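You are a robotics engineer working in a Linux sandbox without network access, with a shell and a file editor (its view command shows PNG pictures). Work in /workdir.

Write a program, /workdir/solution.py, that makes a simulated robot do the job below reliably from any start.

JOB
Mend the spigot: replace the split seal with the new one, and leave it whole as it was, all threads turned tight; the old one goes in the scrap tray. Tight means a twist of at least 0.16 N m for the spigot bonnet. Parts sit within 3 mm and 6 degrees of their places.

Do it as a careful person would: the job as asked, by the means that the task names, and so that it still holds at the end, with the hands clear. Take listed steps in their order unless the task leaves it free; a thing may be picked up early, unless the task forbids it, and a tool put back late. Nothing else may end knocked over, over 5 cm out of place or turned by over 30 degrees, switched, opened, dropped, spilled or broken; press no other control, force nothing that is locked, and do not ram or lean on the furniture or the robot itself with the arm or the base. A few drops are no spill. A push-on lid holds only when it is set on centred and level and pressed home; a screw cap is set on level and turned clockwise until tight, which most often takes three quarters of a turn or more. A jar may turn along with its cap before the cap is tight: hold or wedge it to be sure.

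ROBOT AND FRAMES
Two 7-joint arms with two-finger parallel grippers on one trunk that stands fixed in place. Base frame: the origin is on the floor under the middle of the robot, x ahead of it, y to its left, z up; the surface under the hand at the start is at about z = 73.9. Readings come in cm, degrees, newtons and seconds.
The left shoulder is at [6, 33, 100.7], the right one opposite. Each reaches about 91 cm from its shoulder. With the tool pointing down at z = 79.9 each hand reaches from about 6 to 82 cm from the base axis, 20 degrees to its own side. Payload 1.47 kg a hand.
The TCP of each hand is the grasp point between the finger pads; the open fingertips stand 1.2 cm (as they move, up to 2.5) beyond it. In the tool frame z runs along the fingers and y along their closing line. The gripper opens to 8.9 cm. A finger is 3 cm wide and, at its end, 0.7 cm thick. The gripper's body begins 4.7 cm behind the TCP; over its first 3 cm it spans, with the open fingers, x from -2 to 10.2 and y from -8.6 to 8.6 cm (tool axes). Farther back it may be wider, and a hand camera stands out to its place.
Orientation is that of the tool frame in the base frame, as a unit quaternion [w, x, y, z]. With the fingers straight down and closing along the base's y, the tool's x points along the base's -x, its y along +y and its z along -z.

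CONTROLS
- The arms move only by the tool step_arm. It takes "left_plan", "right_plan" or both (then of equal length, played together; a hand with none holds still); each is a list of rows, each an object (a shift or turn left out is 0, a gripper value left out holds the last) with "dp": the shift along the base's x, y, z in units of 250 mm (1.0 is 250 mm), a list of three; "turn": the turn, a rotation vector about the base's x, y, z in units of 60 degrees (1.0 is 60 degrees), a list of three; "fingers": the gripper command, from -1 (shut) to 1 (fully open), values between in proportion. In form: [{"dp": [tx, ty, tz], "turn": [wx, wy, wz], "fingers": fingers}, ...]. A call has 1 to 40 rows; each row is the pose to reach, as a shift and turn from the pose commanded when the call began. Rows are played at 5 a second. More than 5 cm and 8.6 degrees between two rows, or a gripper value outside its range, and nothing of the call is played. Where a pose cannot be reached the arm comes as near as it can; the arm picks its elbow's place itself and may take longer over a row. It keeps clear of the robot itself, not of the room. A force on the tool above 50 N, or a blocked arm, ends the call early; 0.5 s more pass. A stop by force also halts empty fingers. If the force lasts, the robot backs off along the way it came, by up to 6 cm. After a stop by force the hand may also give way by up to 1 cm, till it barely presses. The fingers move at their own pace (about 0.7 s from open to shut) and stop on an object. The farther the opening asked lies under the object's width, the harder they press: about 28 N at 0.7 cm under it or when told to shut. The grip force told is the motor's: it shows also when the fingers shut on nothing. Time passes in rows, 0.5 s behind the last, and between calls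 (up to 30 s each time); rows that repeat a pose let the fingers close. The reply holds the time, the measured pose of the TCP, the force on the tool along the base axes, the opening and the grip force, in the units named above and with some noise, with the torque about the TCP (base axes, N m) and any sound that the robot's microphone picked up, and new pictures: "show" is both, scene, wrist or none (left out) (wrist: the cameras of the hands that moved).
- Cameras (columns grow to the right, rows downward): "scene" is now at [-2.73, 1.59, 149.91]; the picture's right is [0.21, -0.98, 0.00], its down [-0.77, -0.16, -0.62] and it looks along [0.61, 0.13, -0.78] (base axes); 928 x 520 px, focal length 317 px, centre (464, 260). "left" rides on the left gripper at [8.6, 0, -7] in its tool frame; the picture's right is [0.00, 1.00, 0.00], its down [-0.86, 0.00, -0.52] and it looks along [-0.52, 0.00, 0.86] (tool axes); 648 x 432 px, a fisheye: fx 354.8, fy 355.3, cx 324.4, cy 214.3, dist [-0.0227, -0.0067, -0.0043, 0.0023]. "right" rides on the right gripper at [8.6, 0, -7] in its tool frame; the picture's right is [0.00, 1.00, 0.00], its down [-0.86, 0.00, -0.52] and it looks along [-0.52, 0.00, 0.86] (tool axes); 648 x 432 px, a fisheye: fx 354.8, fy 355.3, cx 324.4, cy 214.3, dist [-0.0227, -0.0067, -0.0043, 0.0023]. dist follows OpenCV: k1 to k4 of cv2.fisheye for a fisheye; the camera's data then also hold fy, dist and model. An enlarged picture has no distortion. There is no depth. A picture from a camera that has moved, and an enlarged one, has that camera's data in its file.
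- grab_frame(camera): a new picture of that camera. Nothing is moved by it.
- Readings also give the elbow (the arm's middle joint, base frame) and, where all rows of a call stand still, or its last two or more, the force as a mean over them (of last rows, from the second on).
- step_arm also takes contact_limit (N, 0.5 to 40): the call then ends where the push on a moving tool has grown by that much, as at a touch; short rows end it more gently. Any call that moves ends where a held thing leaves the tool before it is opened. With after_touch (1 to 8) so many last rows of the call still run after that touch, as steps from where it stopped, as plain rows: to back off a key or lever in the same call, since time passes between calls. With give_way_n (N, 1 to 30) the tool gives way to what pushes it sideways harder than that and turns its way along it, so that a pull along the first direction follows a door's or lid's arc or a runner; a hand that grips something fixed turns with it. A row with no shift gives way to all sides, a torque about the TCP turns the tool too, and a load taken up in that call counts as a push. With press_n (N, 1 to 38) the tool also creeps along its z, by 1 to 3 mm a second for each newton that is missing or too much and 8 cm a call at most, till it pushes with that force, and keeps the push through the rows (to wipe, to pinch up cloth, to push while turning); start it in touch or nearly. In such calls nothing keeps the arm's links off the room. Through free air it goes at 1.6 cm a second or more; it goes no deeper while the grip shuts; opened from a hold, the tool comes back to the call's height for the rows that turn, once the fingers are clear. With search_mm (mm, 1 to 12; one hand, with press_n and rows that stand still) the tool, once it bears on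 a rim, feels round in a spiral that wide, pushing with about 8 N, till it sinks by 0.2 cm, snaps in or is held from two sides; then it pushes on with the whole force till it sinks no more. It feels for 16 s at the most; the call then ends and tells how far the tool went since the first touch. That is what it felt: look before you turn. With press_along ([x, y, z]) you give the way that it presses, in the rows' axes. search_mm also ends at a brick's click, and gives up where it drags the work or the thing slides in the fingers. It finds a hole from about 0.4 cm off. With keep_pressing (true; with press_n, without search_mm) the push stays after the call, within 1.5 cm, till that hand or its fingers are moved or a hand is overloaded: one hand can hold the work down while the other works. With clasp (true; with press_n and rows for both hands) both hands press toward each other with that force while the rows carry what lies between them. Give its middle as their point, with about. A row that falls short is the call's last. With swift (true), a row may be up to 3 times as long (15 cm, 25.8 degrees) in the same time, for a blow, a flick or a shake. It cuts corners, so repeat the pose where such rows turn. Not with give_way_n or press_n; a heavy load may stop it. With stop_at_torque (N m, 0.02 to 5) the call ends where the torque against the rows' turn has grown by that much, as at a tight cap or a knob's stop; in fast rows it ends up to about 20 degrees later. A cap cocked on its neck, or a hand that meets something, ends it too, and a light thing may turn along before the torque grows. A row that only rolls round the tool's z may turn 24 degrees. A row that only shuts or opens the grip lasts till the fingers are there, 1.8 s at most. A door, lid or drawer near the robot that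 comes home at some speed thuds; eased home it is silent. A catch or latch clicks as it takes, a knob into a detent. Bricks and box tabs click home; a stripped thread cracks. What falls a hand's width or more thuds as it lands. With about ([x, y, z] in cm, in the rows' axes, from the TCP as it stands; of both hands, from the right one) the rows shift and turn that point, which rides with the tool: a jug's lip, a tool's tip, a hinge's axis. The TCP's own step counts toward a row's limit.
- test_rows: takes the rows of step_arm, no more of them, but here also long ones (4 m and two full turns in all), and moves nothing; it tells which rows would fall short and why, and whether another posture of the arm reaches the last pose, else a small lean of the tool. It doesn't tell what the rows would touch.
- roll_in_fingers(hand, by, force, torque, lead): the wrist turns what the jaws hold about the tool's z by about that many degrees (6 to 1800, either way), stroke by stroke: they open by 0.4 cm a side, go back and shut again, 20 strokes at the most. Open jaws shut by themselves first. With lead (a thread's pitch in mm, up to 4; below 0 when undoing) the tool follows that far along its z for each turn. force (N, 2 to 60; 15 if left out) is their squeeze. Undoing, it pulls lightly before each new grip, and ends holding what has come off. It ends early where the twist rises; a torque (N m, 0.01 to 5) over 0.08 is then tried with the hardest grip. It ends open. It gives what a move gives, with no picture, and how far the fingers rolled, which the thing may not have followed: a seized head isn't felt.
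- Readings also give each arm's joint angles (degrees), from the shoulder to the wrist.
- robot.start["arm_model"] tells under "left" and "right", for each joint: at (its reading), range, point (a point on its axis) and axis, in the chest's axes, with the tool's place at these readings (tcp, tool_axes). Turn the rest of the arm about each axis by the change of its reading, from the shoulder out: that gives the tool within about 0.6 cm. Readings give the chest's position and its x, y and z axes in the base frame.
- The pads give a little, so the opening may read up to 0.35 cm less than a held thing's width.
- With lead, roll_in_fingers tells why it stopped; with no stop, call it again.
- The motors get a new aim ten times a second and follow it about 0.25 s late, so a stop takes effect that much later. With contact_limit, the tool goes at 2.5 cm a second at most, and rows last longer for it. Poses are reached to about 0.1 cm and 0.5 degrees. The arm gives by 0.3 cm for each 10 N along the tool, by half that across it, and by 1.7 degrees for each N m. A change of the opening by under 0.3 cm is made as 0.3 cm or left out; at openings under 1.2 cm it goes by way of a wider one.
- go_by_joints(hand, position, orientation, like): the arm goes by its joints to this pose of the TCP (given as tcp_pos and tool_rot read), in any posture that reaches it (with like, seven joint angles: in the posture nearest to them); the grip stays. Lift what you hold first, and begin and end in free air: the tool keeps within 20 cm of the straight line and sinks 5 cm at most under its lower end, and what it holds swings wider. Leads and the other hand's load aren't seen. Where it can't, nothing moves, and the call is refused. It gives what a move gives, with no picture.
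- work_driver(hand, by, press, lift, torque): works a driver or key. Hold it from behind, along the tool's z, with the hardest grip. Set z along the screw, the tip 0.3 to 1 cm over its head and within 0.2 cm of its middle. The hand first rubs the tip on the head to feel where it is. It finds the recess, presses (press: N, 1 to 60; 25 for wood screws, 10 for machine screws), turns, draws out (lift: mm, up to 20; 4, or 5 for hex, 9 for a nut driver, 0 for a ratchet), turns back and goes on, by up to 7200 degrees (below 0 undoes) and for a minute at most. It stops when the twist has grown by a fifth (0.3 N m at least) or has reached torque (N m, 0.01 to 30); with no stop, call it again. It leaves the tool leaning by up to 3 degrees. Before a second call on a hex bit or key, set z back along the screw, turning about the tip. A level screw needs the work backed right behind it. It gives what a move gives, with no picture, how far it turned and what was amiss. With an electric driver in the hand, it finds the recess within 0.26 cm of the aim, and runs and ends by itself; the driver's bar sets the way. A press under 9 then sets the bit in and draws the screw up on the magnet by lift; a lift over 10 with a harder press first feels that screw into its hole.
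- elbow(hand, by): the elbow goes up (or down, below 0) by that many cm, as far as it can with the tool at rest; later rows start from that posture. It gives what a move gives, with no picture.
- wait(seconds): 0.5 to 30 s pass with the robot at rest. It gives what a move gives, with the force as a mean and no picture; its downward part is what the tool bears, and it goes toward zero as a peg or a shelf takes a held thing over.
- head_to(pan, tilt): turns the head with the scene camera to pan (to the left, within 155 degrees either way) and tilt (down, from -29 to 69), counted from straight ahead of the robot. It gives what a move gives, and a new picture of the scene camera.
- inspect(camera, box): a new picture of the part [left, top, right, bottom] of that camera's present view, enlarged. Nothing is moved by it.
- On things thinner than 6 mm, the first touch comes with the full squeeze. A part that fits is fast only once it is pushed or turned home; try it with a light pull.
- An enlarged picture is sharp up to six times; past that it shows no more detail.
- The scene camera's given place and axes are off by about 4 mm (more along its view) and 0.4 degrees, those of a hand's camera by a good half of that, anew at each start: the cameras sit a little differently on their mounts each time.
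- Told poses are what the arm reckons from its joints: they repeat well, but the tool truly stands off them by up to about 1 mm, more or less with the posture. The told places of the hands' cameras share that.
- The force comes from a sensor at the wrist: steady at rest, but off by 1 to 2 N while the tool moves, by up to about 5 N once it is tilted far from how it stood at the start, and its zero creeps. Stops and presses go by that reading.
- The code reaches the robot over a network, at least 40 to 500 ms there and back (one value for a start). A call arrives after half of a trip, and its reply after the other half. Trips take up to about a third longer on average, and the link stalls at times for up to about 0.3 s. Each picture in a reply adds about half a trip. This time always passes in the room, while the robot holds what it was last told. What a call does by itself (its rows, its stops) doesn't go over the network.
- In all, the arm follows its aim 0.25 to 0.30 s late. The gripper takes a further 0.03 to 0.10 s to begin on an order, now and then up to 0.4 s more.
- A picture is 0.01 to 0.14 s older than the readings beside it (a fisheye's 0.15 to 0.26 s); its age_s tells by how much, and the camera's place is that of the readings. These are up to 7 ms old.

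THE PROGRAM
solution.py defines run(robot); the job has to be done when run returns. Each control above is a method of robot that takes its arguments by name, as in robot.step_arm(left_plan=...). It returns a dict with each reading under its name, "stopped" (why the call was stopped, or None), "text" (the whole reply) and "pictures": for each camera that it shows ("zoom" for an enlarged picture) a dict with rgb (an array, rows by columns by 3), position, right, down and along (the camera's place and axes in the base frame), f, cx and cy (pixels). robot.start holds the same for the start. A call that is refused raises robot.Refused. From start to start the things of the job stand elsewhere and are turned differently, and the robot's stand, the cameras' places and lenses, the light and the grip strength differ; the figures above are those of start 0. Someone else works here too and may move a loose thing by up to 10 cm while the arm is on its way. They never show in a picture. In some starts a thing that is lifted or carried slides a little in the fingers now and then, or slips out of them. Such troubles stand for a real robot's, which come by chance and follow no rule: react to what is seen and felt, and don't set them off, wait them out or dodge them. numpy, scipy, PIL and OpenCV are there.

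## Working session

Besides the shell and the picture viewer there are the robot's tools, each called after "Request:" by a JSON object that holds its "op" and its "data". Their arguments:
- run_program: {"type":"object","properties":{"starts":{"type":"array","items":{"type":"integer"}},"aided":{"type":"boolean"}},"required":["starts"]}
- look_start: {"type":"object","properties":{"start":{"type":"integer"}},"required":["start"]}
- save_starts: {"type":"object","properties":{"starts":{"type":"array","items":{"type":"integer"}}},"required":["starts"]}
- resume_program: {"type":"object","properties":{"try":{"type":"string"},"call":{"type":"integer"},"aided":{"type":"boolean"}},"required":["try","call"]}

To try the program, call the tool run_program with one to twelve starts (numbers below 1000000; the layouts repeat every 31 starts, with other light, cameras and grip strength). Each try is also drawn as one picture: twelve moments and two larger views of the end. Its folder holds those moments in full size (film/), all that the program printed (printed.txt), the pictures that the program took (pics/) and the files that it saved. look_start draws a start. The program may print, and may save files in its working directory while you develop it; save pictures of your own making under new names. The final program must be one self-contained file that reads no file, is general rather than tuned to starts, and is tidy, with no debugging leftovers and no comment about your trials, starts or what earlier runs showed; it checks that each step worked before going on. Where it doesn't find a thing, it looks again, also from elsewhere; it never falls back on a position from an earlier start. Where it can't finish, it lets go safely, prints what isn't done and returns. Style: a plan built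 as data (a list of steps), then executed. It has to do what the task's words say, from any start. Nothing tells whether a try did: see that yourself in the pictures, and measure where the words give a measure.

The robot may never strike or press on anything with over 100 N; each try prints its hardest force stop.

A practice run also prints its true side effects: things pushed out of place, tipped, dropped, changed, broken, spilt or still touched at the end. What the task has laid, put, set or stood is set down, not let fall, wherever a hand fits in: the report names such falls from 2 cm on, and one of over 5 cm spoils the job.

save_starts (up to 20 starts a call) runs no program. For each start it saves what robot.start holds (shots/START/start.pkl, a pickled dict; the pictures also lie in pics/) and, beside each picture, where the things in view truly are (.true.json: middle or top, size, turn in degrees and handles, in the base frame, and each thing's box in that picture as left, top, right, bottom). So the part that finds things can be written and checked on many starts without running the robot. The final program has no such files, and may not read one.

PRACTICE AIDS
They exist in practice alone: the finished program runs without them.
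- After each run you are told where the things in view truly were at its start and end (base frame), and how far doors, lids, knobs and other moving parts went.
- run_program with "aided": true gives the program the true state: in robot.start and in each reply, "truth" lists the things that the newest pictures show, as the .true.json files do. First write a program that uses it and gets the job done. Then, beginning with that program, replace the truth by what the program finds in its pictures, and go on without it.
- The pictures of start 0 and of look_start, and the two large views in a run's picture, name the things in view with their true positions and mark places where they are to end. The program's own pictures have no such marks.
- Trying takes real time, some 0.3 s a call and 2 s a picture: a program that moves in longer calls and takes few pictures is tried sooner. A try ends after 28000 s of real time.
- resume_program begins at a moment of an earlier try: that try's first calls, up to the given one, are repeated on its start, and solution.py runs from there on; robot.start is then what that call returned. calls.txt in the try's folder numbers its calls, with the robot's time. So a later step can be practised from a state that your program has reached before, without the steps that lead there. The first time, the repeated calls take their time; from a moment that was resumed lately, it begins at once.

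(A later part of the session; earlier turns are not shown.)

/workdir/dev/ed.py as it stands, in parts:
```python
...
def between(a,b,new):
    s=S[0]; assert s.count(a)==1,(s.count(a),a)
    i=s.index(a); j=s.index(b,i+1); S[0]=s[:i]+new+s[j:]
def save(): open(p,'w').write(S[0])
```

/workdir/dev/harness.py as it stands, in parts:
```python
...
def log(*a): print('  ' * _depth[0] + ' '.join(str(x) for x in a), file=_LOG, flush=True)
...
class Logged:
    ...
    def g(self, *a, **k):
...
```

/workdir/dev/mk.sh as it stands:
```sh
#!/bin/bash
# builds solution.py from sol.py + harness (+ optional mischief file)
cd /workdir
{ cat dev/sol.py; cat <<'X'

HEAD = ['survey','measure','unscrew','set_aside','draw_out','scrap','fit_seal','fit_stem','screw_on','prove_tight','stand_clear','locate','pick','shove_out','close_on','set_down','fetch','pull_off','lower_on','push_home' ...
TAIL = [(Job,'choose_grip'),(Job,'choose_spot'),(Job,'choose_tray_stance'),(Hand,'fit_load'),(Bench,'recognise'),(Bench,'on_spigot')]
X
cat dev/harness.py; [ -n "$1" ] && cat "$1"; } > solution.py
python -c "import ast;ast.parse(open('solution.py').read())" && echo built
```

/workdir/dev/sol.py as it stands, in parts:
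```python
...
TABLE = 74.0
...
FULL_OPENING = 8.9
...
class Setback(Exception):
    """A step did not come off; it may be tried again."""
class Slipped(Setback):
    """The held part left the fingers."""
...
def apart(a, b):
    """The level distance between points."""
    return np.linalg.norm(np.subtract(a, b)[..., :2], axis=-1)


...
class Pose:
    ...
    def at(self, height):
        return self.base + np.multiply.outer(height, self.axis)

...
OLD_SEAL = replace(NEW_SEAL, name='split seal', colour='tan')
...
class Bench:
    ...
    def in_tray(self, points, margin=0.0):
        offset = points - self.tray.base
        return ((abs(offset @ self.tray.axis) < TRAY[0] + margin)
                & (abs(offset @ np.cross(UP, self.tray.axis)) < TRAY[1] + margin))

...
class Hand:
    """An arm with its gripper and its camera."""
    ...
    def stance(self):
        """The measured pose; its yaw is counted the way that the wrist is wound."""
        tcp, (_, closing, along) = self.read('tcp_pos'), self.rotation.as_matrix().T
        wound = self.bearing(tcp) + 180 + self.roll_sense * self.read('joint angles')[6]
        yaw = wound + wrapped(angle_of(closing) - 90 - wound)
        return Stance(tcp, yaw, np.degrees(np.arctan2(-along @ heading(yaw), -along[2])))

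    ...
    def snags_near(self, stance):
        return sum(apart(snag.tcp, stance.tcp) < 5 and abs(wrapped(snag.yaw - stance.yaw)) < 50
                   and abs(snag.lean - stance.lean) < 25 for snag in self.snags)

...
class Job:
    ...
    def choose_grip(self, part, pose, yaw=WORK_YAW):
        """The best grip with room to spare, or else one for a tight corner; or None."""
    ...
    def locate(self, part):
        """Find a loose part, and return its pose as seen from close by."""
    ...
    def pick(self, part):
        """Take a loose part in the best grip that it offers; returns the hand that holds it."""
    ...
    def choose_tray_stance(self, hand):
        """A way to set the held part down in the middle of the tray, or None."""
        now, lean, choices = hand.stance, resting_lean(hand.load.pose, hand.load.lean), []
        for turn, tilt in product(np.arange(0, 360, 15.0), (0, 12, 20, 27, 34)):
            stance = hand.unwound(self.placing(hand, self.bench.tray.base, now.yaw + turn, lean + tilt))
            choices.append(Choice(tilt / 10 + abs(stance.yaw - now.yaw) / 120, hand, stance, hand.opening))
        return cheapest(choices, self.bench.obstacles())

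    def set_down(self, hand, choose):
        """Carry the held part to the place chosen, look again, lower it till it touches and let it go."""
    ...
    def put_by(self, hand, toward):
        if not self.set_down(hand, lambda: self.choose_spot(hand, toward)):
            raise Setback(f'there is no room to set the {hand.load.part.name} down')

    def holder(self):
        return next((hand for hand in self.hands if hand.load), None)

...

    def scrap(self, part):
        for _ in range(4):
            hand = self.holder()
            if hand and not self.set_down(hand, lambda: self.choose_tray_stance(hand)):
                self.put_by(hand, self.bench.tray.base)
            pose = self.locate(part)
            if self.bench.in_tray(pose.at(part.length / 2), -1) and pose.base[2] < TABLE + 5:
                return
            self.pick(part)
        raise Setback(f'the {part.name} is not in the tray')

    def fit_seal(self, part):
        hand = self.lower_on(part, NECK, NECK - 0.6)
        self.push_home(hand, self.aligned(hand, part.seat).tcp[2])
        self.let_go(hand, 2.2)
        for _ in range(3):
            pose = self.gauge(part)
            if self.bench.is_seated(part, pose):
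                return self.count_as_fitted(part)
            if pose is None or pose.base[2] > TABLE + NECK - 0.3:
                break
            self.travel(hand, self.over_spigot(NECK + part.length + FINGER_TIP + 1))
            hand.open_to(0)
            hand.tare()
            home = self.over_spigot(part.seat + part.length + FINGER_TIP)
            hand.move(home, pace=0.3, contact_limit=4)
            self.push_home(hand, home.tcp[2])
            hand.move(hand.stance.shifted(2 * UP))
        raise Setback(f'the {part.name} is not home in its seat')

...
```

```bash
cd /workdir/dev; cp sol.py sol_v9.py; cat > /tmp/e1.py <<'E'
from ed import *
between('''    def scrap(self, part):''','''    def fit_seal(self, part):''','''    def scrap(self, part):
        """Lay the part in the tray. If it has fallen in, it is laid down anew, given a grip for that."""
        for _ in range(5):
            hand = self.holder()
            laid = hand and self.set_down(hand, lambda: self.choose_tray_stance(hand))
            if hand and not laid:
                self.put_by(hand, self.bench.tray.base)
            pose = self.locate(part)
            if self.bench.in_tray(pose.at(part.length / 2), -1) and pose.base[2] < TABLE + 5:
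                grip = not laid and self.choose_grip(part, pose)
                if not grip or grip.hand.snags_near(grip.stance):
                    return
            self.pick(part)
        raise Setback(f'the {part.name} is not in the tray')

''')
save()
E
cat ed.py; PYTHONPATH=. python /tmp/e1.py; diff sol_v9.py sol.py
cat > mis4.py <<'E'


# ======================= dev mischief: let the split seal go over the tray =======================
def mischief(g):
    rng = np.random.default_rng(int(abs(g.start['left_tcp_pos'][0]) * 100))
    todo = [rng.uniform(1.5, 7)]
    play = Hand.play
    def pl(self, rows, **options):
        load, bench = self.load, g.job.bench
        if load and load.part is OLD_SEAL and todo and 'dp' in rows[0] and not options:
            d = apart(self.stance.tcp + 25 * np.array([r['dp'] for r in rows]), bench.tray.base)
            if d.min() < todo[0]:
                k = int(np.argmax(d < todo.pop()))
                f = float(np.clip(2 * (self.opening + 1.5) / FULL_OPENING - 1, -1, 1))
                k0 = max(k - 1, 0)
                rows = rows[:k0] + [dict(r, fingers=f) for r in rows[k0:k + 2]]; rows += rows[-1:]
                log('MISCHIEF drop', load.part.name)
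                self.load = None; play(self, rows); self.load = load
                raise Slipped('dropped on purpose')
        return play(self, rows, **options)
    Hand.play = pl
E
cd ..; bash dev/mk.sh dev/mis4.py
```

```text
p='/workdir/dev/sol.py'; S=[open(p).read()]
def rep(a,b):
    assert S[0].count(a)==1,(S[0].count(a),a)
    S[0]=S[0].replace(a,b)
def between(a,b,new):
    s=S[0]; assert s.count(a)==1,(s.count(a),a)
    i=s.index(a); j=s.index(b,i+1); S[0]=s[:i]+new+s[j:]
def save(): open(p,'w').write(S[0])
1344c1344,1345
<         for _ in range(4):
---
>         """Lay the part in the tray. If it has fallen in, it is laid down anew, given a grip for that."""
>         for _ in range(5):
1346c1347,1348
<             if hand and not self.set_down(hand, lambda: self.choose_tray_stance(hand)):
---
>             laid = hand and self.set_down(hand, lambda: self.choose_tray_stance(hand))
>             if hand and not laid:
1350c1352,1354
<                 return
---
>                 grip = not laid and self.choose_grip(part, pose)
>                 if not grip or grip.hand.snags_near(grip.stance):
>                     return
built
```

Request:
{"op": "run_program", "data": {"starts": [319,331,332,333,334,335,336,337], "aided": true}}

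```text
start 319: the program ran to its end; ended at 496 s after 187 calls; force stops 0; side effects: none; picture: runs/033_start319/film.png
truly, at the start (base frame, cm): new seal middle [51.2, -2.4, 75.9], turned -23.0 degrees; spigot stem middle [65.0, 5.0, 85.9], turned -90.0 degrees; spigot bonnet middle [65.0, 5.0, 84.4], turned -90.0 degrees; scrap top [66.0, -11.4, 74.4], turned 35.0 degrees; scrap tray middle [66.0, -11.4, 75.1], turned 35.0 degrees
truly, at the end (base frame, cm): spigot stem middle [65.0, 5.0, 85.9], turned -91.0 degrees; spigot bonnet middle [65.0, 5.0, 84.4], turned -55.0 degrees; split seal middle [65.2, -12.2, 75.7], turned -133.0 degrees; scrap top [66.0, -11.4, 74.4], turned 35.0 degrees; portion wheel middle [47.2, 58.0, 76.1], turned -90.0 degrees; dispenser knob middle [58.9, 58.9, 76.2], turned -90.0 degrees; portion wheel middle [47.2, 66.5, 76.1], turned -90.0 degrees; granola name card middle [65.5, 58.9, 76.1], turned -90.0 degrees; dispenser knob middle [58.9, 66.5, 76.2], turned -90.0 degrees; drying rest middle [60.0, 66.5, 74.9], turned -90.0 degrees; wheel chute middle [73.5, 57.5, 77.3], turned -90.0 degrees; almonds name card middle [65.5, 66.5, 76.1], turned -90.0 degrees; dispenser knob middle [58.9, 74.1, 76.2], turned -90.0 degrees; wheel chute middle [73.5, 66.5, 77.3], turned -90.0 degrees
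Setback: dropped on purpose.
The spigot is mended.
calls 187 time 496 cpu 14

start 331: the program ran to its end; ended at 591 s after 209 calls; force stops 0; side effects: none; picture: runs/033_start331/film.png
truly, at the start (base frame, cm): new seal middle [54.7, -22.5, 75.9], turned 84.0 degrees; spigot stem middle [55.0, 0.0, 85.9], turned -90.0 degrees; spigot bonnet middle [55.0, 0.0, 84.4], turned -90.0 degrees; scrap top [56.6, -13.6, 74.4], turned 11.0 degrees; scrap tray middle [56.6, -13.6, 75.1], turned 11.0 degrees
truly, at the end (base frame, cm): spigot stem middle [55.0, -0.1, 85.9], turned -134.0 degrees; spigot bonnet middle [55.0, 0.0, 84.4], turned -57.0 degrees; split seal middle [56.4, -13.2, 76.3], turned -72.0 degrees; scrap top [56.6, -13.6, 74.4], turned 11.0 degrees; dispenser knob middle [48.9, 53.9, 76.2], turned -90.0 degrees; granola name card middle [55.5, 53.9, 76.1], turned -90.0 degrees; portion wheel middle [37.2, 53.0, 76.1], turned -90.0 degrees; wheel chute middle [63.5, 52.5, 77.3], turned -90.0 degrees; dispenser knob middle [48.9, 61.5, 76.2], turned -90.0 degrees; almonds name card middle [55.5, 61.5, 76.1], turned -90.0 degrees; drying rest middle [50.0, 61.5, 74.9], turned -90.0 degrees; portion wheel middle [37.2, 61.5, 76.1], turned -90.0 degrees; wheel chute middle [63.5, 61.5, 77.3], turned -90.0 degrees; dispenser knob middle [48.9, 69.1, 76.2], turned -90.0 degrees
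Setback: the stem slipped out of the fingers.
Setback: dropped on purpose.
The spigot is mended.
calls 209 time 591 cpu 19

start 332: the program ran to its end; ended at 507 s after 187 calls; force stops 0; side effects: none; picture: runs/033_start332/film.png
truly, at the start (base frame, cm): new seal middle [35.1, -1.6, 75.9], turned 33.0 degrees; spigot stem middle [55.0, 10.0, 85.9], turned -90.0 degrees; spigot bonnet middle [55.0, 10.0, 84.4], turned -90.0 degrees; scrap top [53.6, -5.7, 74.4], turned 122.0 degrees; scrap tray middle [53.6, -5.7, 75.1], turned 122.0 degrees
truly, at the end (base frame, cm): spigot stem middle [55.1, 10.0, 85.9], turned -91.0 degrees; spigot bonnet middle [55.0, 10.0, 84.4], turned -7.0 degrees; split seal middle [54.0, -5.6, 76.3], turned 173.0 degrees; scrap top [53.6, -5.7, 74.4], turned 122.0 degrees; dispenser knob middle [48.9, 63.9, 76.2], turned -90.0 degrees; granola name card middle [55.5, 63.9, 76.1], turned -90.0 degrees; portion wheel middle [37.2, 63.0, 76.1], turned -90.0 degrees; wheel chute middle [63.5, 62.5, 77.3], turned -90.0 degrees; dispenser knob middle [48.9, 71.5, 76.2], turned -90.0 degrees; almonds name card middle [55.5, 71.5, 76.1], turned -90.0 degrees; drying rest middle [50.0, 71.5, 74.9], turned -90.0 degrees; portion wheel middle [37.2, 71.5, 76.1], turned -90.0 degrees; wheel chute middle [63.5, 71.5, 77.3], turned -90.0 degrees
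Setback: dropped on purpose.
The spigot is mended.
calls 187 time 507 cpu 14

start 333: the program ran to its end; ended at 506 s after 189 calls; force stops 0; side effects: none; picture: runs/033_start333/film.png
truly, at the start (base frame, cm): new seal middle [49.4, -12.7, 75.9], turned 52.0 degrees; spigot stem middle [55.0, 5.0, 85.9], turned -90.0 degrees; spigot bonnet middle [55.0, 5.0, 84.4], turned -90.0 degrees; scrap top [58.3, -11.7, 74.4], turned -88.0 degrees; scrap tray middle [58.3, -11.7, 75.1], turned -88.0 degrees
truly, at the end (base frame, cm): spigot stem middle [55.0, 5.0, 85.9], turned -90.0 degrees; spigot bonnet middle [55.0, 5.0, 84.4], turned -48.0 degrees; split seal middle [58.1, -11.8, 75.7], turned 96.0 degrees; scrap top [58.3, -11.7, 74.4], turned -88.0 degrees; dispenser knob middle [48.9, 58.9, 76.2], turned -90.0 degrees; granola name card middle [55.5, 58.9, 76.1], turned -90.0 degrees; portion wheel middle [37.2, 58.0, 76.1], turned -90.0 degrees; wheel chute middle [63.5, 57.5, 77.3], turned -90.0 degrees; dispenser knob middle [48.9, 66.5, 76.2], turned -90.0 degrees; almonds name card middle [55.5, 66.5, 76.1], turned -90.0 degrees; drying rest middle [50.0, 66.5, 74.9], turned -90.0 degrees; portion wheel middle [37.2, 66.5, 76.1], turned -90.0 degrees; wheel chute middle [63.5, 66.5, 77.3], turned -90.0 degrees; dispenser knob middle [48.9, 74.1, 76.2], turned -90.0 degrees
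Setback: dropped on purpose.
The spigot is mended.
calls 189 time 506 cpu 13

start 334: the program ran to its end; ended at 479 s after 186 calls; force stops 0; side effects: none; picture: runs/033_start334/film.png
truly, at the start (base frame, cm): new seal middle [52.6, -5.6, 75.9], turned 28.0 degrees; spigot stem middle [55.0, 20.0, 85.9], turned -90.0 degrees; spigot bonnet middle [55.0, 20.0, 84.4], turned -90.0 degrees; scrap top [42.4, 8.3, 74.4], turned -21.0 degrees; scrap tray middle [42.4, 8.3, 75.1], turned -21.0 degrees
truly, at the end (base frame, cm): spigot stem middle [55.0, 20.0, 85.9], turned -97.0 degrees; spigot bonnet middle [55.0, 20.0, 84.4], turned 4.0 degrees; split seal middle [42.4, 8.7, 75.7], turned -108.0 degrees; scrap top [42.4, 8.3, 74.4], turned -21.0 degrees; dispenser knob middle [48.9, 73.9, 76.2], turned -90.0 degrees; granola name card middle [55.5, 73.9, 76.1], turned -90.0 degrees; portion wheel middle [37.2, 73.0, 76.1], turned -90.0 degrees; wheel chute middle [63.5, 72.5, 77.3], turned -90.0 degrees
Setback: dropped on purpose.
The spigot is mended.
calls 186 time 479 cpu 22

start 335: the program ran to its end; ended at 548 s after 214 calls; force stops 0; side effects: none; picture: runs/033_start335/film.png
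truly, at the start (base frame, cm): new seal middle [65.7, 18.8, 75.9], turned 160.0 degrees; spigot stem middle [65.0, 10.0, 85.9], turned -90.0 degrees; spigot bonnet middle [65.0, 10.0, 84.4], turned -90.0 degrees; scrap top [69.8, -13.0, 74.4], turned -83.0 degrees
truly, at the end (base frame, cm): spigot stem middle [65.0, 10.0, 85.9], turned -118.0 degrees; spigot bonnet middle [65.0, 10.0, 84.4], turned -57.0 degrees; split seal middle [68.3, -14.1, 75.7], turned -127.0 degrees; scrap top [69.4, -12.7, 74.4], turned -85.0 degrees; portion wheel middle [47.2, 63.0, 76.1], turned -90.0 degrees; dispenser knob middle [58.9, 63.9, 76.2], turned -90.0 degrees; granola name card middle [65.5, 63.9, 76.1], turned -90.0 degrees; portion wheel middle [47.2, 71.5, 76.1], turned -90.0 degrees; dispenser knob middle [58.9, 71.5, 76.2], turned -90.0 degrees; wheel chute middle [73.5, 62.5, 77.3], turned -90.0 degrees; drying rest middle [60.0, 71.5, 74.9], turned -90.0 degrees; almonds name card middle [65.5, 71.5, 76.1], turned -90.0 degrees
Setback: dropped on purpose.
Setback: the split seal was not where the fingers went.
Setback: the split seal was not where the fingers went.
Setback: the stem slipped out of the fingers.
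The spigot is mended.
calls 214 time 548 cpu 30

start 336: the program ran to its end; ended at 483 s after 192 calls; force stops 0; side effects: none; picture: runs/033_start336/film.png
truly, at the start (base frame, cm): new seal middle [43.3, 13.2, 75.9], turned 133.0 degrees; spigot stem middle [55.0, 20.0, 85.9], turned -90.0 degrees; spigot bonnet middle [55.0, 20.0, 84.4], turned -90.0 degrees; scrap top [58.6, 3.4, 74.4], turned 48.0 degrees; scrap tray middle [58.6, 3.4, 75.1], turned 48.0 degrees
truly, at the end (base frame, cm): spigot stem middle [55.0, 20.0, 85.9], turned -90.0 degrees; spigot bonnet middle [55.0, 20.0, 84.4], turned 0.0 degrees; split seal middle [58.2, 3.4, 75.7], turned -135.0 degrees; scrap top [58.6, 3.3, 74.4], turned 48.0 degrees; dispenser knob middle [48.9, 73.9, 76.2], turned -90.0 degrees; granola name card middle [55.5, 73.9, 76.1], turned -90.0 degrees; portion wheel middle [37.2, 73.0, 76.1], turned -90.0 degrees; wheel chute middle [63.5, 72.5, 77.3], turned -90.0 degrees
Setback: dropped on purpose.
The spigot is mended.
calls 192 time 483 cpu 19

start 337: the program ran to its end; ended at 487 s after 193 calls; force stops 0; side effects: none; picture: runs/033_start337/film.png
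truly, at the start (base frame, cm): new seal middle [51.1, -0.5, 75.9], turned 92.0 degrees; spigot stem middle [65.0, 10.0, 85.9], turned -90.0 degrees; spigot bonnet middle [65.0, 10.0, 84.4], turned -90.0 degrees; scrap top [63.3, -5.4, 74.4], turned 117.0 degrees; scrap tray middle [63.3, -5.4, 75.1], turned 117.0 degrees
truly, at the end (base frame, cm): spigot stem middle [65.0, 10.0, 85.9], turned -90.0 degrees; spigot bonnet middle [65.0, 10.0, 84.4], turned -56.0 degrees; split seal middle [62.4, -6.1, 76.3], turned -178.0 degrees; scrap top [63.4, -5.4, 74.4], turned 117.0 degrees; portion wheel middle [47.2, 63.0, 76.1], turned -90.0 degrees; dispenser knob middle [58.9, 63.9, 76.2], turned -90.0 degrees; granola name card middle [65.5, 63.9, 76.1], turned -90.0 degrees; portion wheel middle [47.2, 71.5, 76.1], turned -90.0 degrees; dispenser knob middle [58.9, 71.5, 76.2], turned -90.0 degrees; wheel chute middle [73.5, 62.5, 77.3], turned -90.0 degrees; drying rest middle [60.0, 71.5, 74.9], turned -90.0 degrees; almonds name card middle [65.5, 71.5, 76.1], turned -90.0 degrees
Setback: dropped on purpose.
The spigot is mended.
calls 193 time 487 cpu 16
```

```bash
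cd /workdir; for s in 319 331 332 333 334 335 336 337; do echo -n "$s: "; sed -n '/MISCHIEF/,/> fit_seal/p' runs/033_start$s/log.txt | grep -E "> pick|= set_down|!! " | tr -s ' ' | tr '\n' ';' | cut -c1-260; echo; done; sed -n '/MISCHIEF/,/> fit_seal/p' runs/033_start335/log.txt | grep -v '^ *score' | tr -s ' ' | cut -c1-170 | head -70
```

```text
319:  !! set_down Slipped dropped on purpose; > pick split seal; = set_down True ;

331:  !! set_down Slipped dropped on purpose; > pick split seal; = set_down True ;

332:  !! set_down Slipped dropped on purpose; > pick split seal; = set_down True ;

333:  !! set_down Slipped dropped on purpose; > pick split seal; = set_down True ;

334:  !! set_down Slipped dropped on purpose; > pick split seal; = set_down True ;

335:  !! set_down Slipped dropped on purpose; > pick split seal; !! close_on Setback the split seal was not where the fingers went; > pick split seal; !! close_on Setback the split seal was not where the fingers went;

336:  !! set_down Slipped dropped on purpose; > pick split seal; = set_down True ;

337:  !! set_down Slipped dropped on purpose; > pick split seal; = set_down True ;

 MISCHIEF drop split seal
 #70 step l t=217 p=[68.89, -12.74, 83.57] y=165 l=20 F=[0.1, 0.7, -1.2] T=-0.04 o=3.00 j=[40, 61, -5, 52, -4, 49, 25] 
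 !! set_down Slipped dropped on purpose
> after_slip
 #71 step l t=219 p=[68.9, -12.71, 83.55] y=165 l=20 F=[0.1, 0.8, -1.0] T=-0.04 o=5.72 j=[40, 61, -5, 52, -4, 49, 25] 
 #72 wait l t=221 p=[68.9, -12.71, 83.55] y=165 l=20 F=[0.0, 0.8, -1.2] T=-0.04 o=5.72 j=[40, 61, -5, 52, -4, 49, 25] {'seconds': 1.5} 
> scrap split seal
 > locate split seal
 #74 look left
 = recognise split seal P([ 66.78 -14.23 75.72] [ 0.81 -0.59 0. ]) err [-0.1 -0.05 0.02] tilt 90 (0.9s)
 = locate P([ 66.78 -14.23 75.72] [ 0.81 -0.59 0. ]) err [-0.1 -0.05 0.02] tilt 90 
 = choose_grip split seal C(9.3 right S([ 68.32 -15.36 78.82] y144 l35) w2.5 CRAMPED 0) (3.2s)
 > pick split seal
 > locate split seal
 #76 look left
 = recognise split seal P([ 66.78 -14.24 75.72] [ 0.81 -0.59 0. ]) err [-0.09 -0.05 0.02] tilt 90 (1.1s)
 = locate P([ 66.78 -14.24 75.72] [ 0.81 -0.59 0. ]) err [-0.09 -0.05 0.02] tilt 90 
 = choose_grip split seal C(9.3 right S([ 68.33 -15.37 78.82] y144 l35) w2.5 CRAMPED 0) (3.6s)
 #77 step l t=238 p=[56.73, 21.03, 97.83] y=195 l=8 F=[0.2, 0.3, -0.6] T=-0.01 o=5.72 j=[30, 4, -16, 112, -4, 56, 31] 
 #78 step l t=242 p=[48.04, 45.07, 106.0] y=217 l=0 F=[0.2, 0.1, -0.3] T=0.00 o=5.72 j=[15, -10, -28, 111, -5, 78, 24] 
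 #79 step r t=244 p=[48.0, -45.0, 106.0] y=306 l=-0 F=[-0.2, -0.1, 0.3] T=0.00 o=3.48 j=[13, -10, -27, 111, -4, 78, -138] 
 #80 step r t=249 p=[67.33, -16.7, 88.86] y=151 l=0 F=[-0.1, -0.1, 0.3] T=0.01 o=3.48 j=[29, 38, -20, 79, 13, 65, 36] 
 #81 step r t=250 p=[68.27, -15.38, 87.18] y=144 l=0 F=[0.0, -0.3, 0.3] T=0.01 o=3.48 j=[31, 42, -22, 75, 16, 66, 43] 
 #82 step r t=253 p=[68.38, -15.34, 87.2] y=144 l=35 F=[-0.2, 0.0, 0.1] T=0.04 o=3.48 j=[59, 38, -44, 102, -10, 32, 70] 
 #84 look right
 = recognise split seal P([ 67.08 -14.56 75.72] [ 0.82 -0.58 0. ]) err [ 0.22 -0.34 0.02] tilt 90 (1.0s)
 #85 step r t=256 p=[68.58, -15.68, 87.22] y=144 l=35 F=[-0.2, -0.1, -0.1] T=0.04 o=3.48 j=[59, 38, -44, 102, -10, 31, 70] 
 > close_on split seal P([ 67.08 -14.56 75.72] [ 0.82 -0.58 0. ]) C(9.3 right S([ 68.64 -15.65 78.82] y144 l35) w2.5 CRAMPED 0)
 #86 step r t=261 p=[68.62, -15.64, 78.83] y=144 l=35 F=[-0.2, 0.1, 0.2] T=0.03 o=3.48 j=[56, 48, -40, 102, -8, 23, 73] {'contact_limit': 6} 
 #88 look right
 #89 step r t=264 p=[68.72, -15.63, 78.97] y=144 l=35 F=[-0.2, -0.7, 3.0] T=0.04 o=0.00 j=[56, 48, -40, 102, -8, 23, 73] 
 #90 step r t=266 p=[68.68, -15.63, 78.82] y=144 l=35 F=[-0.6, -0.1, 0.0] T=0.06 o=3.48 j=[56, 48, -40, 102, -8, 23, 73] 
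 #91 step r t=268 p=[68.62, -15.71, 87.2] y=144 l=35 F=[-0.1, 0.2, -0.2] T=0.01 o=3.48 j=[59, 38, -44, 102, -10, 31, 71] 
 !! close_on Setback the split seal was not where the fingers went
> scrap split seal
 > locate split seal
 #93 look right
 = recognise split seal P([ 66.98 -13.37 75.72] [ 0.81 -0.59 0. ]) err [ 0.3 -0.37 0.02] tilt 90 (0.9s)
 = locate P([ 66.98 -13.37 75.72] [ 0.81 -0.59 0. ]) err [ 0.3 -0.37 0.02] tilt 90 
 = choose_grip split seal C(9.1 right S([ 68.68 -14.6 77.2 ] y144 l0) w2.5) (0.1s)
 > pick split seal
 > locate split seal
 #95 look right
 = recognise split seal P([ 66.99 -13.33 75.72] [ 0.8 -0.6 0. ]) err [ 0.3 -0.35 0.02] tilt 90 (1.1s)
 = locate P([ 66.99 -13.33 75.72] [ 0.8 -0.6 0. ]) err [ 0.3 -0.35 0.02] tilt 90 
 = choose_grip split seal C(9.2 right S([ 68.68 -14.58 77.2 ] y143 l0) w2.5) (0.2s)
 #96 step r t=274 p=[68.62, -15.7, 87.18] y=144 l=35 F=[-0.3, 0.1, -0.1] T=0.03 o=5.08 j=[59, 38, -44, 102, -10, 31, 71] 
 #97 step r t=277 p=[68.62, -14.53, 86.04] y=143 l=-0 F=[-0.5, -0.2, 0.2] T=0.01 o=5.08 j=[30, 44, -20, 73, 16, 66, 45] 
 #99 look right
 = recognise split seal P([ 66.91 -13.2 75.72] [ 0.8 -0.59 0. ]) err [ 0.23 -0.22 0.02] tilt 90 (1.0s)
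 > close_on split seal P([ 66.91 -13.2 75.72] [ 0.8 -0.59 0. ]) C(9.2 right S([ 68.6 -14.45 77.2 ] y143 l0) w2.5)
 #100 step r t=283 p=[68.69, -14.47, 78.45] y=143 l=0 F=[-0.1, -0.2, 1.8] T=0.01 o=5.12 j=[30, 50, -19, 76, 17, 57, 45] {'contact_limit': 6} {'stopped': 'stopped in row 1
 #101 step r t=286 p=[68.58, -14.6, 86.05] y=144 l=-0 F=[0.1, 0.3, -0.1] T=0.01 o=5.08 j=[29, 44, -19, 74, 15, 65, 45] 
 !! close_on Setback the split seal was not where the fingers went
> scrap split seal
 > locate split seal
 #103 look right
 = recognise split seal P([ 66.98 -13.2 75.72] [ 0.8 -0.6 0. ]) err [ 0.18 -0.24 0.02] tilt 90 (1.1s)
 = locate P([ 66.98 -13.2 75.72] [ 0.8 -0.6 0. ]) err [ 0.18 -0.24 0.02] tilt 90 
 = choose_grip split seal C(15.7 right S([ 67.92 -13.92 77.47] y143 l50) w2.5) (0.1s)
> fit_seal new seal
```

```bash
cd /workdir; cp dev/sol.py dev/sol_v10.py; cp dev/sol.py solution.py; python /tmp/unused.py; grep -c -E "truth|MISCHIEF|pickle|open\(" solution.py; python -c "import solution; print(len(solution.PLAN), 'steps')"; md5sum solution.py
```

```text
[]
120
[]
0
12 steps
c6ecfacd821f477c0bc8dc6359163a3a  solution.py
```

Request:
{"op": "run_program", "data": {"starts": [401,402,403,404,405,406,407,408,409,410,411,412]}}

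```text
start 401: the program ran to its end; ended at 446 s after 175 calls; force stops 0; side effects: none; picture: runs/034_start401/film.png
truly, at the start (base frame, cm): new seal middle [50.2, 0.7, 75.9], turned -13.0 degrees; spigot stem middle [60.0, 10.0, 85.9], turned -90.0 degrees; spigot bonnet middle [60.0, 10.0, 84.4], turned -90.0 degrees; scrap top [65.1, -12.3, 74.4], turned -128.0 degrees; scrap tray middle [65.1, -12.3, 75.1], turned -128.0 degrees
truly, at the end (base frame, cm): spigot stem middle [60.0, 10.0, 85.9], turned -90.0 degrees; spigot bonnet middle [60.0, 10.0, 84.4], turned -48.0 degrees; split seal middle [65.2, -12.4, 76.3], turned -45.0 degrees; scrap top [65.1, -12.3, 74.4], turned -128.0 degrees; portion wheel middle [42.2, 63.0, 76.1], turned -90.0 degrees; dispenser knob middle [53.9, 63.9, 76.2], turned -90.0 degrees; granola name card middle [60.5, 63.9, 76.1], turned -90.0 degrees; wheel chute middle [68.5, 62.5, 77.3], turned -90.0 degrees; dispenser knob middle [53.9, 71.5, 76.2], turned -90.0 degrees; portion wheel middle [42.2, 71.5, 76.1], turned -90.0 degrees; almonds name card middle [60.5, 71.5, 76.1], turned -90.0 degrees; drying rest middle [55.0, 71.5, 74.9], turned -90.0 degrees; wheel chute middle [68.5, 71.5, 77.3], turned -90.0 degrees
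The spigot is mended.

start 402: the program ran to its end; ended at 561 s after 228 calls; force stops 0; side effects: none; picture: runs/034_start402/film.png
truly, at the start (base frame, cm): new seal middle [73.2, 5.7, 75.9], turned 87.0 degrees; spigot stem middle [65.0, 15.0, 85.9], turned -90.0 degrees; spigot bonnet middle [65.0, 15.0, 84.4], turned -90.0 degrees; scrap top [60.3, -6.1, 74.4], turned 22.0 degrees; scrap tray middle [60.3, -6.1, 75.1], turned 22.0 degrees
truly, at the end (base frame, cm): spigot stem middle [65.0, 15.0, 85.9], turned -91.0 degrees; spigot bonnet middle [65.0, 15.0, 84.4], turned -40.0 degrees; split seal middle [60.0, -5.9, 76.3], turned -44.0 degrees; scrap top [60.3, -6.1, 74.4], turned 22.0 degrees; portion wheel middle [47.2, 68.0, 76.1], turned -90.0 degrees; dispenser knob middle [58.9, 68.9, 76.2], turned -90.0 degrees; granola name card middle [65.5, 68.9, 76.1], turned -90.0 degrees; portion wheel middle [47.2, 76.5, 76.1], turned -90.0 degrees; dispenser knob middle [58.9, 76.5, 76.2], turned -90.0 degrees; wheel chute middle [73.5, 67.5, 77.3], turned -90.0 degrees
Setback: the split seal slipped out of the fingers.
Setback: the bonnet slipped out of the fingers.
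The spigot is mended.

start 403: the program ran to its end; ended at 454 s after 171 calls; force stops 0; side effects: none; picture: runs/034_start403/film.png
truly, at the start (base frame, cm): new seal middle [52.5, 8.3, 75.9], turned -60.0 degrees; spigot stem middle [65.0, 10.0, 85.9], turned -90.0 degrees; spigot bonnet middle [65.0, 10.0, 84.4], turned -90.0 degrees; scrap top [50.7, -4.1, 74.4], turned 83.0 degrees
truly, at the end (base frame, cm): spigot stem middle [65.0, 10.0, 85.9], turned -91.0 degrees; spigot bonnet middle [65.0, 10.0, 84.4], turned -57.0 degrees; split seal middle [50.4, -3.9, 76.3], turned -15.0 degrees; scrap top [50.7, -4.1, 74.4], turned 83.0 degrees; portion wheel middle [47.2, 63.0, 76.1], turned -90.0 degrees; dispenser knob middle [58.9, 63.9, 76.2], turned -90.0 degrees; granola name card middle [65.5, 63.9, 76.1], turned -90.0 degrees; portion wheel middle [47.2, 71.5, 76.1], turned -90.0 degrees; dispenser knob middle [58.9, 71.5, 76.2], turned -90.0 degrees; wheel chute middle [73.5, 62.5, 77.3], turned -90.0 degrees; drying rest middle [60.0, 71.5, 74.9], turned -90.0 degrees; almonds name card middle [65.5, 71.5, 76.1], turned -90.0 degrees
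The spigot is mended.

start 404: the program ran to its end; ended at 484 s after 172 calls; force stops 0; side effects: none; picture: runs/034_start404/film.png
truly, at the start (base frame, cm): new seal middle [61.2, 2.2, 75.9], turned -151.0 degrees; spigot stem middle [70.0, 10.0, 85.9], turned -90.0 degrees; spigot bonnet middle [70.0, 10.0, 84.4], turned -90.0 degrees; scrap top [67.2, -9.2, 74.4], turned -86.0 degrees
truly, at the end (base frame, cm): spigot stem middle [70.0, 10.0, 85.9], turned -90.0 degrees; spigot bonnet middle [70.0, 10.0, 84.4], turned -59.0 degrees; split seal middle [67.4, -9.3, 76.3], turned 1.0 degrees; scrap top [67.2, -9.2, 74.4], turned -86.0 degrees; portion wheel middle [52.2, 63.0, 76.1], turned -90.0 degrees; dispenser knob middle [63.9, 63.9, 76.2], turned -90.0 degrees; portion wheel middle [52.2, 71.5, 76.1], turned -90.0 degrees; granola name card middle [70.5, 63.9, 76.1], turned -90.0 degrees; dispenser knob middle [63.9, 71.5, 76.2], turned -90.0 degrees; drying rest middle [65.0, 71.5, 74.9], turned -90.0 degrees
The spigot is mended.

start 405: the program ran to its end; ended at 464 s after 177 calls; force stops 0; side effects: none; picture: runs/034_start405/film.png
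truly, at the start (base frame, cm): new seal middle [63.1, 1.4, 75.9], turned 91.0 degrees; spigot stem middle [65.0, 15.0, 85.9], turned -90.0 degrees; spigot bonnet middle [65.0, 15.0, 84.4], turned -90.0 degrees; scrap top [77.4, -2.6, 74.4], turned -82.0 degrees
truly, at the end (base frame, cm): spigot stem middle [65.0, 15.0, 85.9], turned -90.0 degrees; spigot bonnet middle [65.0, 15.0, 84.4], turned -32.0 degrees; split seal middle [78.0, -2.8, 76.3], turned -15.0 degrees; scrap top [77.5, -2.7, 74.4], turned -82.0 degrees; portion wheel middle [47.2, 68.0, 76.1], turned -90.0 degrees; dispenser knob middle [58.9, 68.9, 76.2], turned -90.0 degrees; granola name card middle [65.5, 68.9, 76.1], turned -90.0 degrees; portion wheel middle [47.2, 76.5, 76.1], turned -90.0 degrees; dispenser knob middle [58.9, 76.5, 76.2], turned -90.0 degrees; wheel chute middle [73.5, 67.5, 77.3], turned -90.0 degrees
The spigot is mended.

start 406: the program ran to its end; ended at 562 s after 207 calls; force stops 0; side effects: none; picture: runs/034_start406/film.png
truly, at the start (base frame, cm): new seal middle [48.3, 25.1, 75.9], turned -135.0 degrees; spigot stem middle [60.0, 20.0, 85.9], turned -90.0 degrees; spigot bonnet middle [60.0, 20.0, 84.4], turned -90.0 degrees; scrap top [59.3, 5.6, 74.4], turned -81.0 degrees; scrap tray middle [59.3, 5.6, 75.1], turned -81.0 degrees
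truly, at the end (base frame, cm): spigot stem middle [60.1, 19.9, 85.9], turned 59.0 degrees; spigot bonnet middle [60.0, 20.0, 84.4], turned -27.0 degrees; split seal middle [60.9, 5.4, 75.7], turned -171.0 degrees; scrap top [59.3, 5.6, 74.4], turned -81.0 degrees; portion wheel middle [42.2, 73.0, 76.1], turned -90.0 degrees; dispenser knob middle [53.9, 73.9, 76.2], turned -90.0 degrees; granola name card middle [60.5, 73.9, 76.1], turned -90.0 degrees; wheel chute middle [68.5, 72.5, 77.3], turned -90.0 degrees
Setback: the split seal slipped out of the fingers.
Setback: the stem slipped out of the fingers.
The spigot is mended.

start 407: the program ran to its end; ended at 445 s after 169 calls; force stops 0; side effects: none; picture: runs/034_start407/film.png
truly, at the start (base frame, cm): new seal middle [63.8, 5.9, 75.9], turned -170.0 degrees; spigot stem middle [70.0, 20.0, 85.9], turned -90.0 degrees; spigot bonnet middle [70.0, 20.0, 84.4], turned -90.0 degrees; scrap top [59.8, -4.8, 74.4], turned -163.0 degrees; scrap tray middle [59.8, -4.8, 75.1], turned -163.0 degrees
truly, at the end (base frame, cm): spigot stem middle [70.0, 20.0, 85.9], turned -90.0 degrees; spigot bonnet middle [70.0, 20.0, 84.4], turned -47.0 degrees; split seal middle [59.8, -4.5, 76.3], turned -75.0 degrees; scrap top [59.8, -4.9, 74.4], turned -163.0 degrees; portion wheel middle [52.2, 73.0, 76.1], turned -90.0 degrees; dispenser knob middle [63.9, 73.9, 76.2], turned -90.0 degrees
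The spigot is mended.

start 408: the program ran to its end; ended at 446 s after 171 calls; force stops 0; side effects: none; picture: runs/034_start408/film.png
truly, at the start (base frame, cm): new seal middle [62.7, 10.6, 75.9], turned 141.0 degrees; spigot stem middle [60.0, 0.0, 85.9], turned -90.0 degrees; spigot bonnet middle [60.0, 0.0, 84.4], turned -90.0 degrees; scrap top [44.2, -1.4, 74.4], turned 10.0 degrees; scrap tray middle [44.2, -1.4, 75.1], turned 10.0 degrees
truly, at the end (base frame, cm): spigot stem middle [60.0, 0.0, 85.9], turned -90.0 degrees; spigot bonnet middle [60.0, 0.0, 84.4], turned -65.0 degrees; split seal middle [44.2, -1.0, 76.3], turned -75.0 degrees; scrap top [44.2, -1.4, 74.4], turned 10.0 degrees; dispenser knob middle [53.9, 53.9, 76.2], turned -90.0 degrees; portion wheel middle [42.2, 53.0, 76.1], turned -90.0 degrees; granola name card middle [60.5, 53.9, 76.1], turned -90.0 degrees; dispenser knob middle [53.9, 61.5, 76.2], turned -90.0 degrees; portion wheel middle [42.2, 61.5, 76.1], turned -90.0 degrees; wheel chute middle [68.5, 52.5, 77.3], turned -90.0 degrees; almonds name card middle [60.5, 61.5, 76.1], turned -90.0 degrees; drying rest middle [55.0, 61.5, 74.9], turned -90.0 degrees; dispenser knob middle [53.9, 69.1, 76.2], turned -90.0 degrees; wheel chute middle [68.5, 61.5, 77.3], turned -90.0 degrees
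The spigot is mended.

start 409: the program ran to its end; ended at 498 s after 180 calls; force stops 0; side effects: none; picture: runs/034_start409/film.png
truly, at the start (base frame, cm): new seal middle [54.5, 4.8, 75.9], turned 147.0 degrees; spigot stem middle [65.0, 15.0, 85.9], turned -90.0 degrees; spigot bonnet middle [65.0, 15.0, 84.4], turned -90.0 degrees; scrap top [51.9, -6.5, 74.4], turned 1.0 degrees; scrap tray middle [51.9, -6.5, 75.1], turned 1.0 degrees
truly, at the end (base frame, cm): spigot stem middle [65.0, 15.0, 85.9], turned -90.0 degrees; spigot bonnet middle [65.0, 15.0, 84.4], turned -27.0 degrees; split seal middle [51.9, -6.2, 76.3], turned -97.0 degrees; scrap top [51.9, -6.5, 74.4], turned 1.0 degrees; portion wheel middle [47.2, 68.0, 76.1], turned -90.0 degrees; dispenser knob middle [58.9, 68.9, 76.2], turned -90.0 degrees; granola name card middle [65.5, 68.9, 76.1], turned -90.0 degrees; portion wheel middle [47.2, 76.5, 76.1], turned -90.0 degrees; dispenser knob middle [58.9, 76.5, 76.2], turned -90.0 degrees; wheel chute middle [73.5, 67.5, 77.3], turned -90.0 degrees
Setback: the new seal was not where the fingers went.
The spigot is mended.

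start 410: the program ran to its end; ended at 518 s after 187 calls; force stops 0; side effects: none; picture: runs/034_start410/film.png
truly, at the start (base frame, cm): new seal middle [72.8, -5.9, 75.9], turned 153.0 degrees; spigot stem middle [60.0, 5.0, 85.9], turned -90.0 degrees; spigot bonnet middle [60.0, 5.0, 84.4], turned -90.0 degrees; scrap top [55.9, -20.3, 74.4], turned -123.0 degrees; scrap tray middle [55.9, -20.3, 75.1], turned -123.0 degrees
truly, at the end (base frame, cm): spigot stem middle [60.0, 5.0, 85.9], turned -90.0 degrees; spigot bonnet middle [60.0, 5.0, 84.4], turned -58.0 degrees; split seal middle [56.0, -20.4, 76.3], turned -30.0 degrees; scrap top [56.0, -20.3, 74.4], turned -123.0 degrees; dispenser knob middle [53.9, 58.9, 76.2], turned -90.0 degrees; portion wheel middle [42.2, 58.0, 76.1], turned -90.0 degrees; granola name card middle [60.5, 58.9, 76.1], turned -90.0 degrees; dispenser knob middle [53.9, 66.5, 76.2], turned -90.0 degrees; portion wheel middle [42.2, 66.5, 76.1], turned -90.0 degrees; wheel chute middle [68.5, 57.5, 77.3], turned -90.0 degrees; almonds name card middle [60.5, 66.5, 76.1], turned -90.0 degrees; drying rest middle [55.0, 66.5, 74.9], turned -90.0 degrees; scrap tray middle [56.0, -20.3, 75.1], turned -123.0 degrees; wheel chute middle [68.5, 66.5, 77.3], turned -90.0 degrees; dispenser knob middle [53.9, 74.1, 76.2], turned -90.0 degrees
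The spigot is mended.

start 411: the program ran to its end; ended at 476 s after 172 calls; force stops 0; side effects: none; picture: runs/034_start411/film.png
truly, at the start (base frame, cm): new seal middle [62.7, -3.6, 75.9], turned -76.0 degrees; spigot stem middle [60.0, 20.0, 85.9], turned -90.0 degrees; spigot bonnet middle [60.0, 20.0, 84.4], turned -90.0 degrees; scrap top [46.4, -4.3, 74.4], turned -172.0 degrees; scrap tray middle [46.4, -4.3, 75.1], turned -172.0 degrees
truly, at the end (base frame, cm): spigot stem middle [60.0, 20.0, 85.9], turned -90.0 degrees; spigot bonnet middle [60.0, 20.0, 84.4], turned -28.0 degrees; split seal middle [46.3, -4.0, 76.3], turned -75.0 degrees; scrap top [46.5, -4.4, 74.4], turned -172.0 degrees; portion wheel middle [42.2, 73.0, 76.1], turned -90.0 degrees; dispenser knob middle [53.9, 73.9, 76.2], turned -90.0 degrees; granola name card middle [60.5, 73.9, 76.1], turned -90.0 degrees; wheel chute middle [68.5, 72.5, 77.3], turned -90.0 degrees
The spigot is mended.

start 412: the program ran to its end; ended at 475 s after 170 calls; force stops 0; side effects: none; picture: runs/034_start412/film.png
truly, at the start (base frame, cm): new seal middle [51.2, -2.4, 75.9], turned -23.0 degrees; spigot stem middle [65.0, 5.0, 85.9], turned -90.0 degrees; spigot bonnet middle [65.0, 5.0, 84.4], turned -90.0 degrees; scrap top [66.0, -11.4, 74.4], turned 35.0 degrees
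truly, at the end (base frame, cm): spigot stem middle [65.1, 5.0, 85.9], turned -90.0 degrees; spigot bonnet middle [65.0, 5.0, 84.4], turned -59.0 degrees; split seal middle [66.0, -11.5, 76.3], turned -60.0 degrees; scrap top [66.0, -11.4, 74.4], turned 35.0 degrees; portion wheel middle [47.2, 58.0, 76.1], turned -90.0 degrees; dispenser knob middle [58.9, 58.9, 76.2], turned -90.0 degrees; portion wheel middle [47.2, 66.5, 76.1], turned -90.0 degrees; granola name card middle [65.5, 58.9, 76.1], turned -90.0 degrees; dispenser knob middle [58.9, 66.5, 76.2], turned -90.0 degrees; drying rest middle [60.0, 66.5, 74.9], turned -90.0 degrees; wheel chute middle [73.5, 57.5, 77.3], turned -90.0 degrees; almonds name card middle [65.5, 66.5, 76.1], turned -90.0 degrees; dispenser knob middle [58.9, 74.1, 76.2], turned -90.0 degrees; wheel chute middle [73.5, 66.5, 77.3], turned -90.0 degrees
The spigot is mended.
```

```bash
cd /workdir; md5sum solution.py runs/034_start401/solution.py; cat runs/034_start*/printed.txt | sort | uniq -c; python - <<'E'
import cv2, numpy as np, glob
tiles=[]
for s in range(401,413):
    im=cv2.imread(f'runs/034_start{s}/film.png')[620:980,0:640]
    t=im[60:330,200:560].copy()
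    cv2.putText(t,str(s),(5,22),0,0.7,(255,255,255),2)
    tiles.append(t)
cv2.imwrite('/tmp/ends.png',np.vstack([np.hstack(tiles[i:i+4]) for i in (0,4,8)]))
E
ls runs/034_start409/pics | grep png | tr '\n' ' '
```

```text
c6ecfacd821f477c0bc8dc6359163a3a  solution.py
c6ecfacd821f477c0bc8dc6359163a3a  runs/034_start401/solution.py
      1 Setback: the bonnet slipped out of the fingers.
      1 Setback: the new seal was not where the fingers went.
      2 Setback: the split seal slipped out of the fingers.
      1 Setback: the stem slipped out of the fingers.
     12 The spigot is mended.
000_left.png 000_right.png 000_scene.png 001_scene.png 008_left.png 011_left.png 015_left.png 019_left.png 023_left.png 029_left.png 034_left.png 044_left.png 051_left.png 058_left.png 068_left.png 075_left.png 080_left.png 090_left.png 098_left.png 103_left.png 106_left.png 110_left.png 113_left.png 116_left.png 120_left.png 123_left.png 126_left.png 151_left.png 155_left.png 157_left.png 160_left.png 163_left.png 167_left.png 174_left.png 179_left.png 181_left.png 184_left.png 187_left.png 190_left.png 202_left.png 204_left.png 
```

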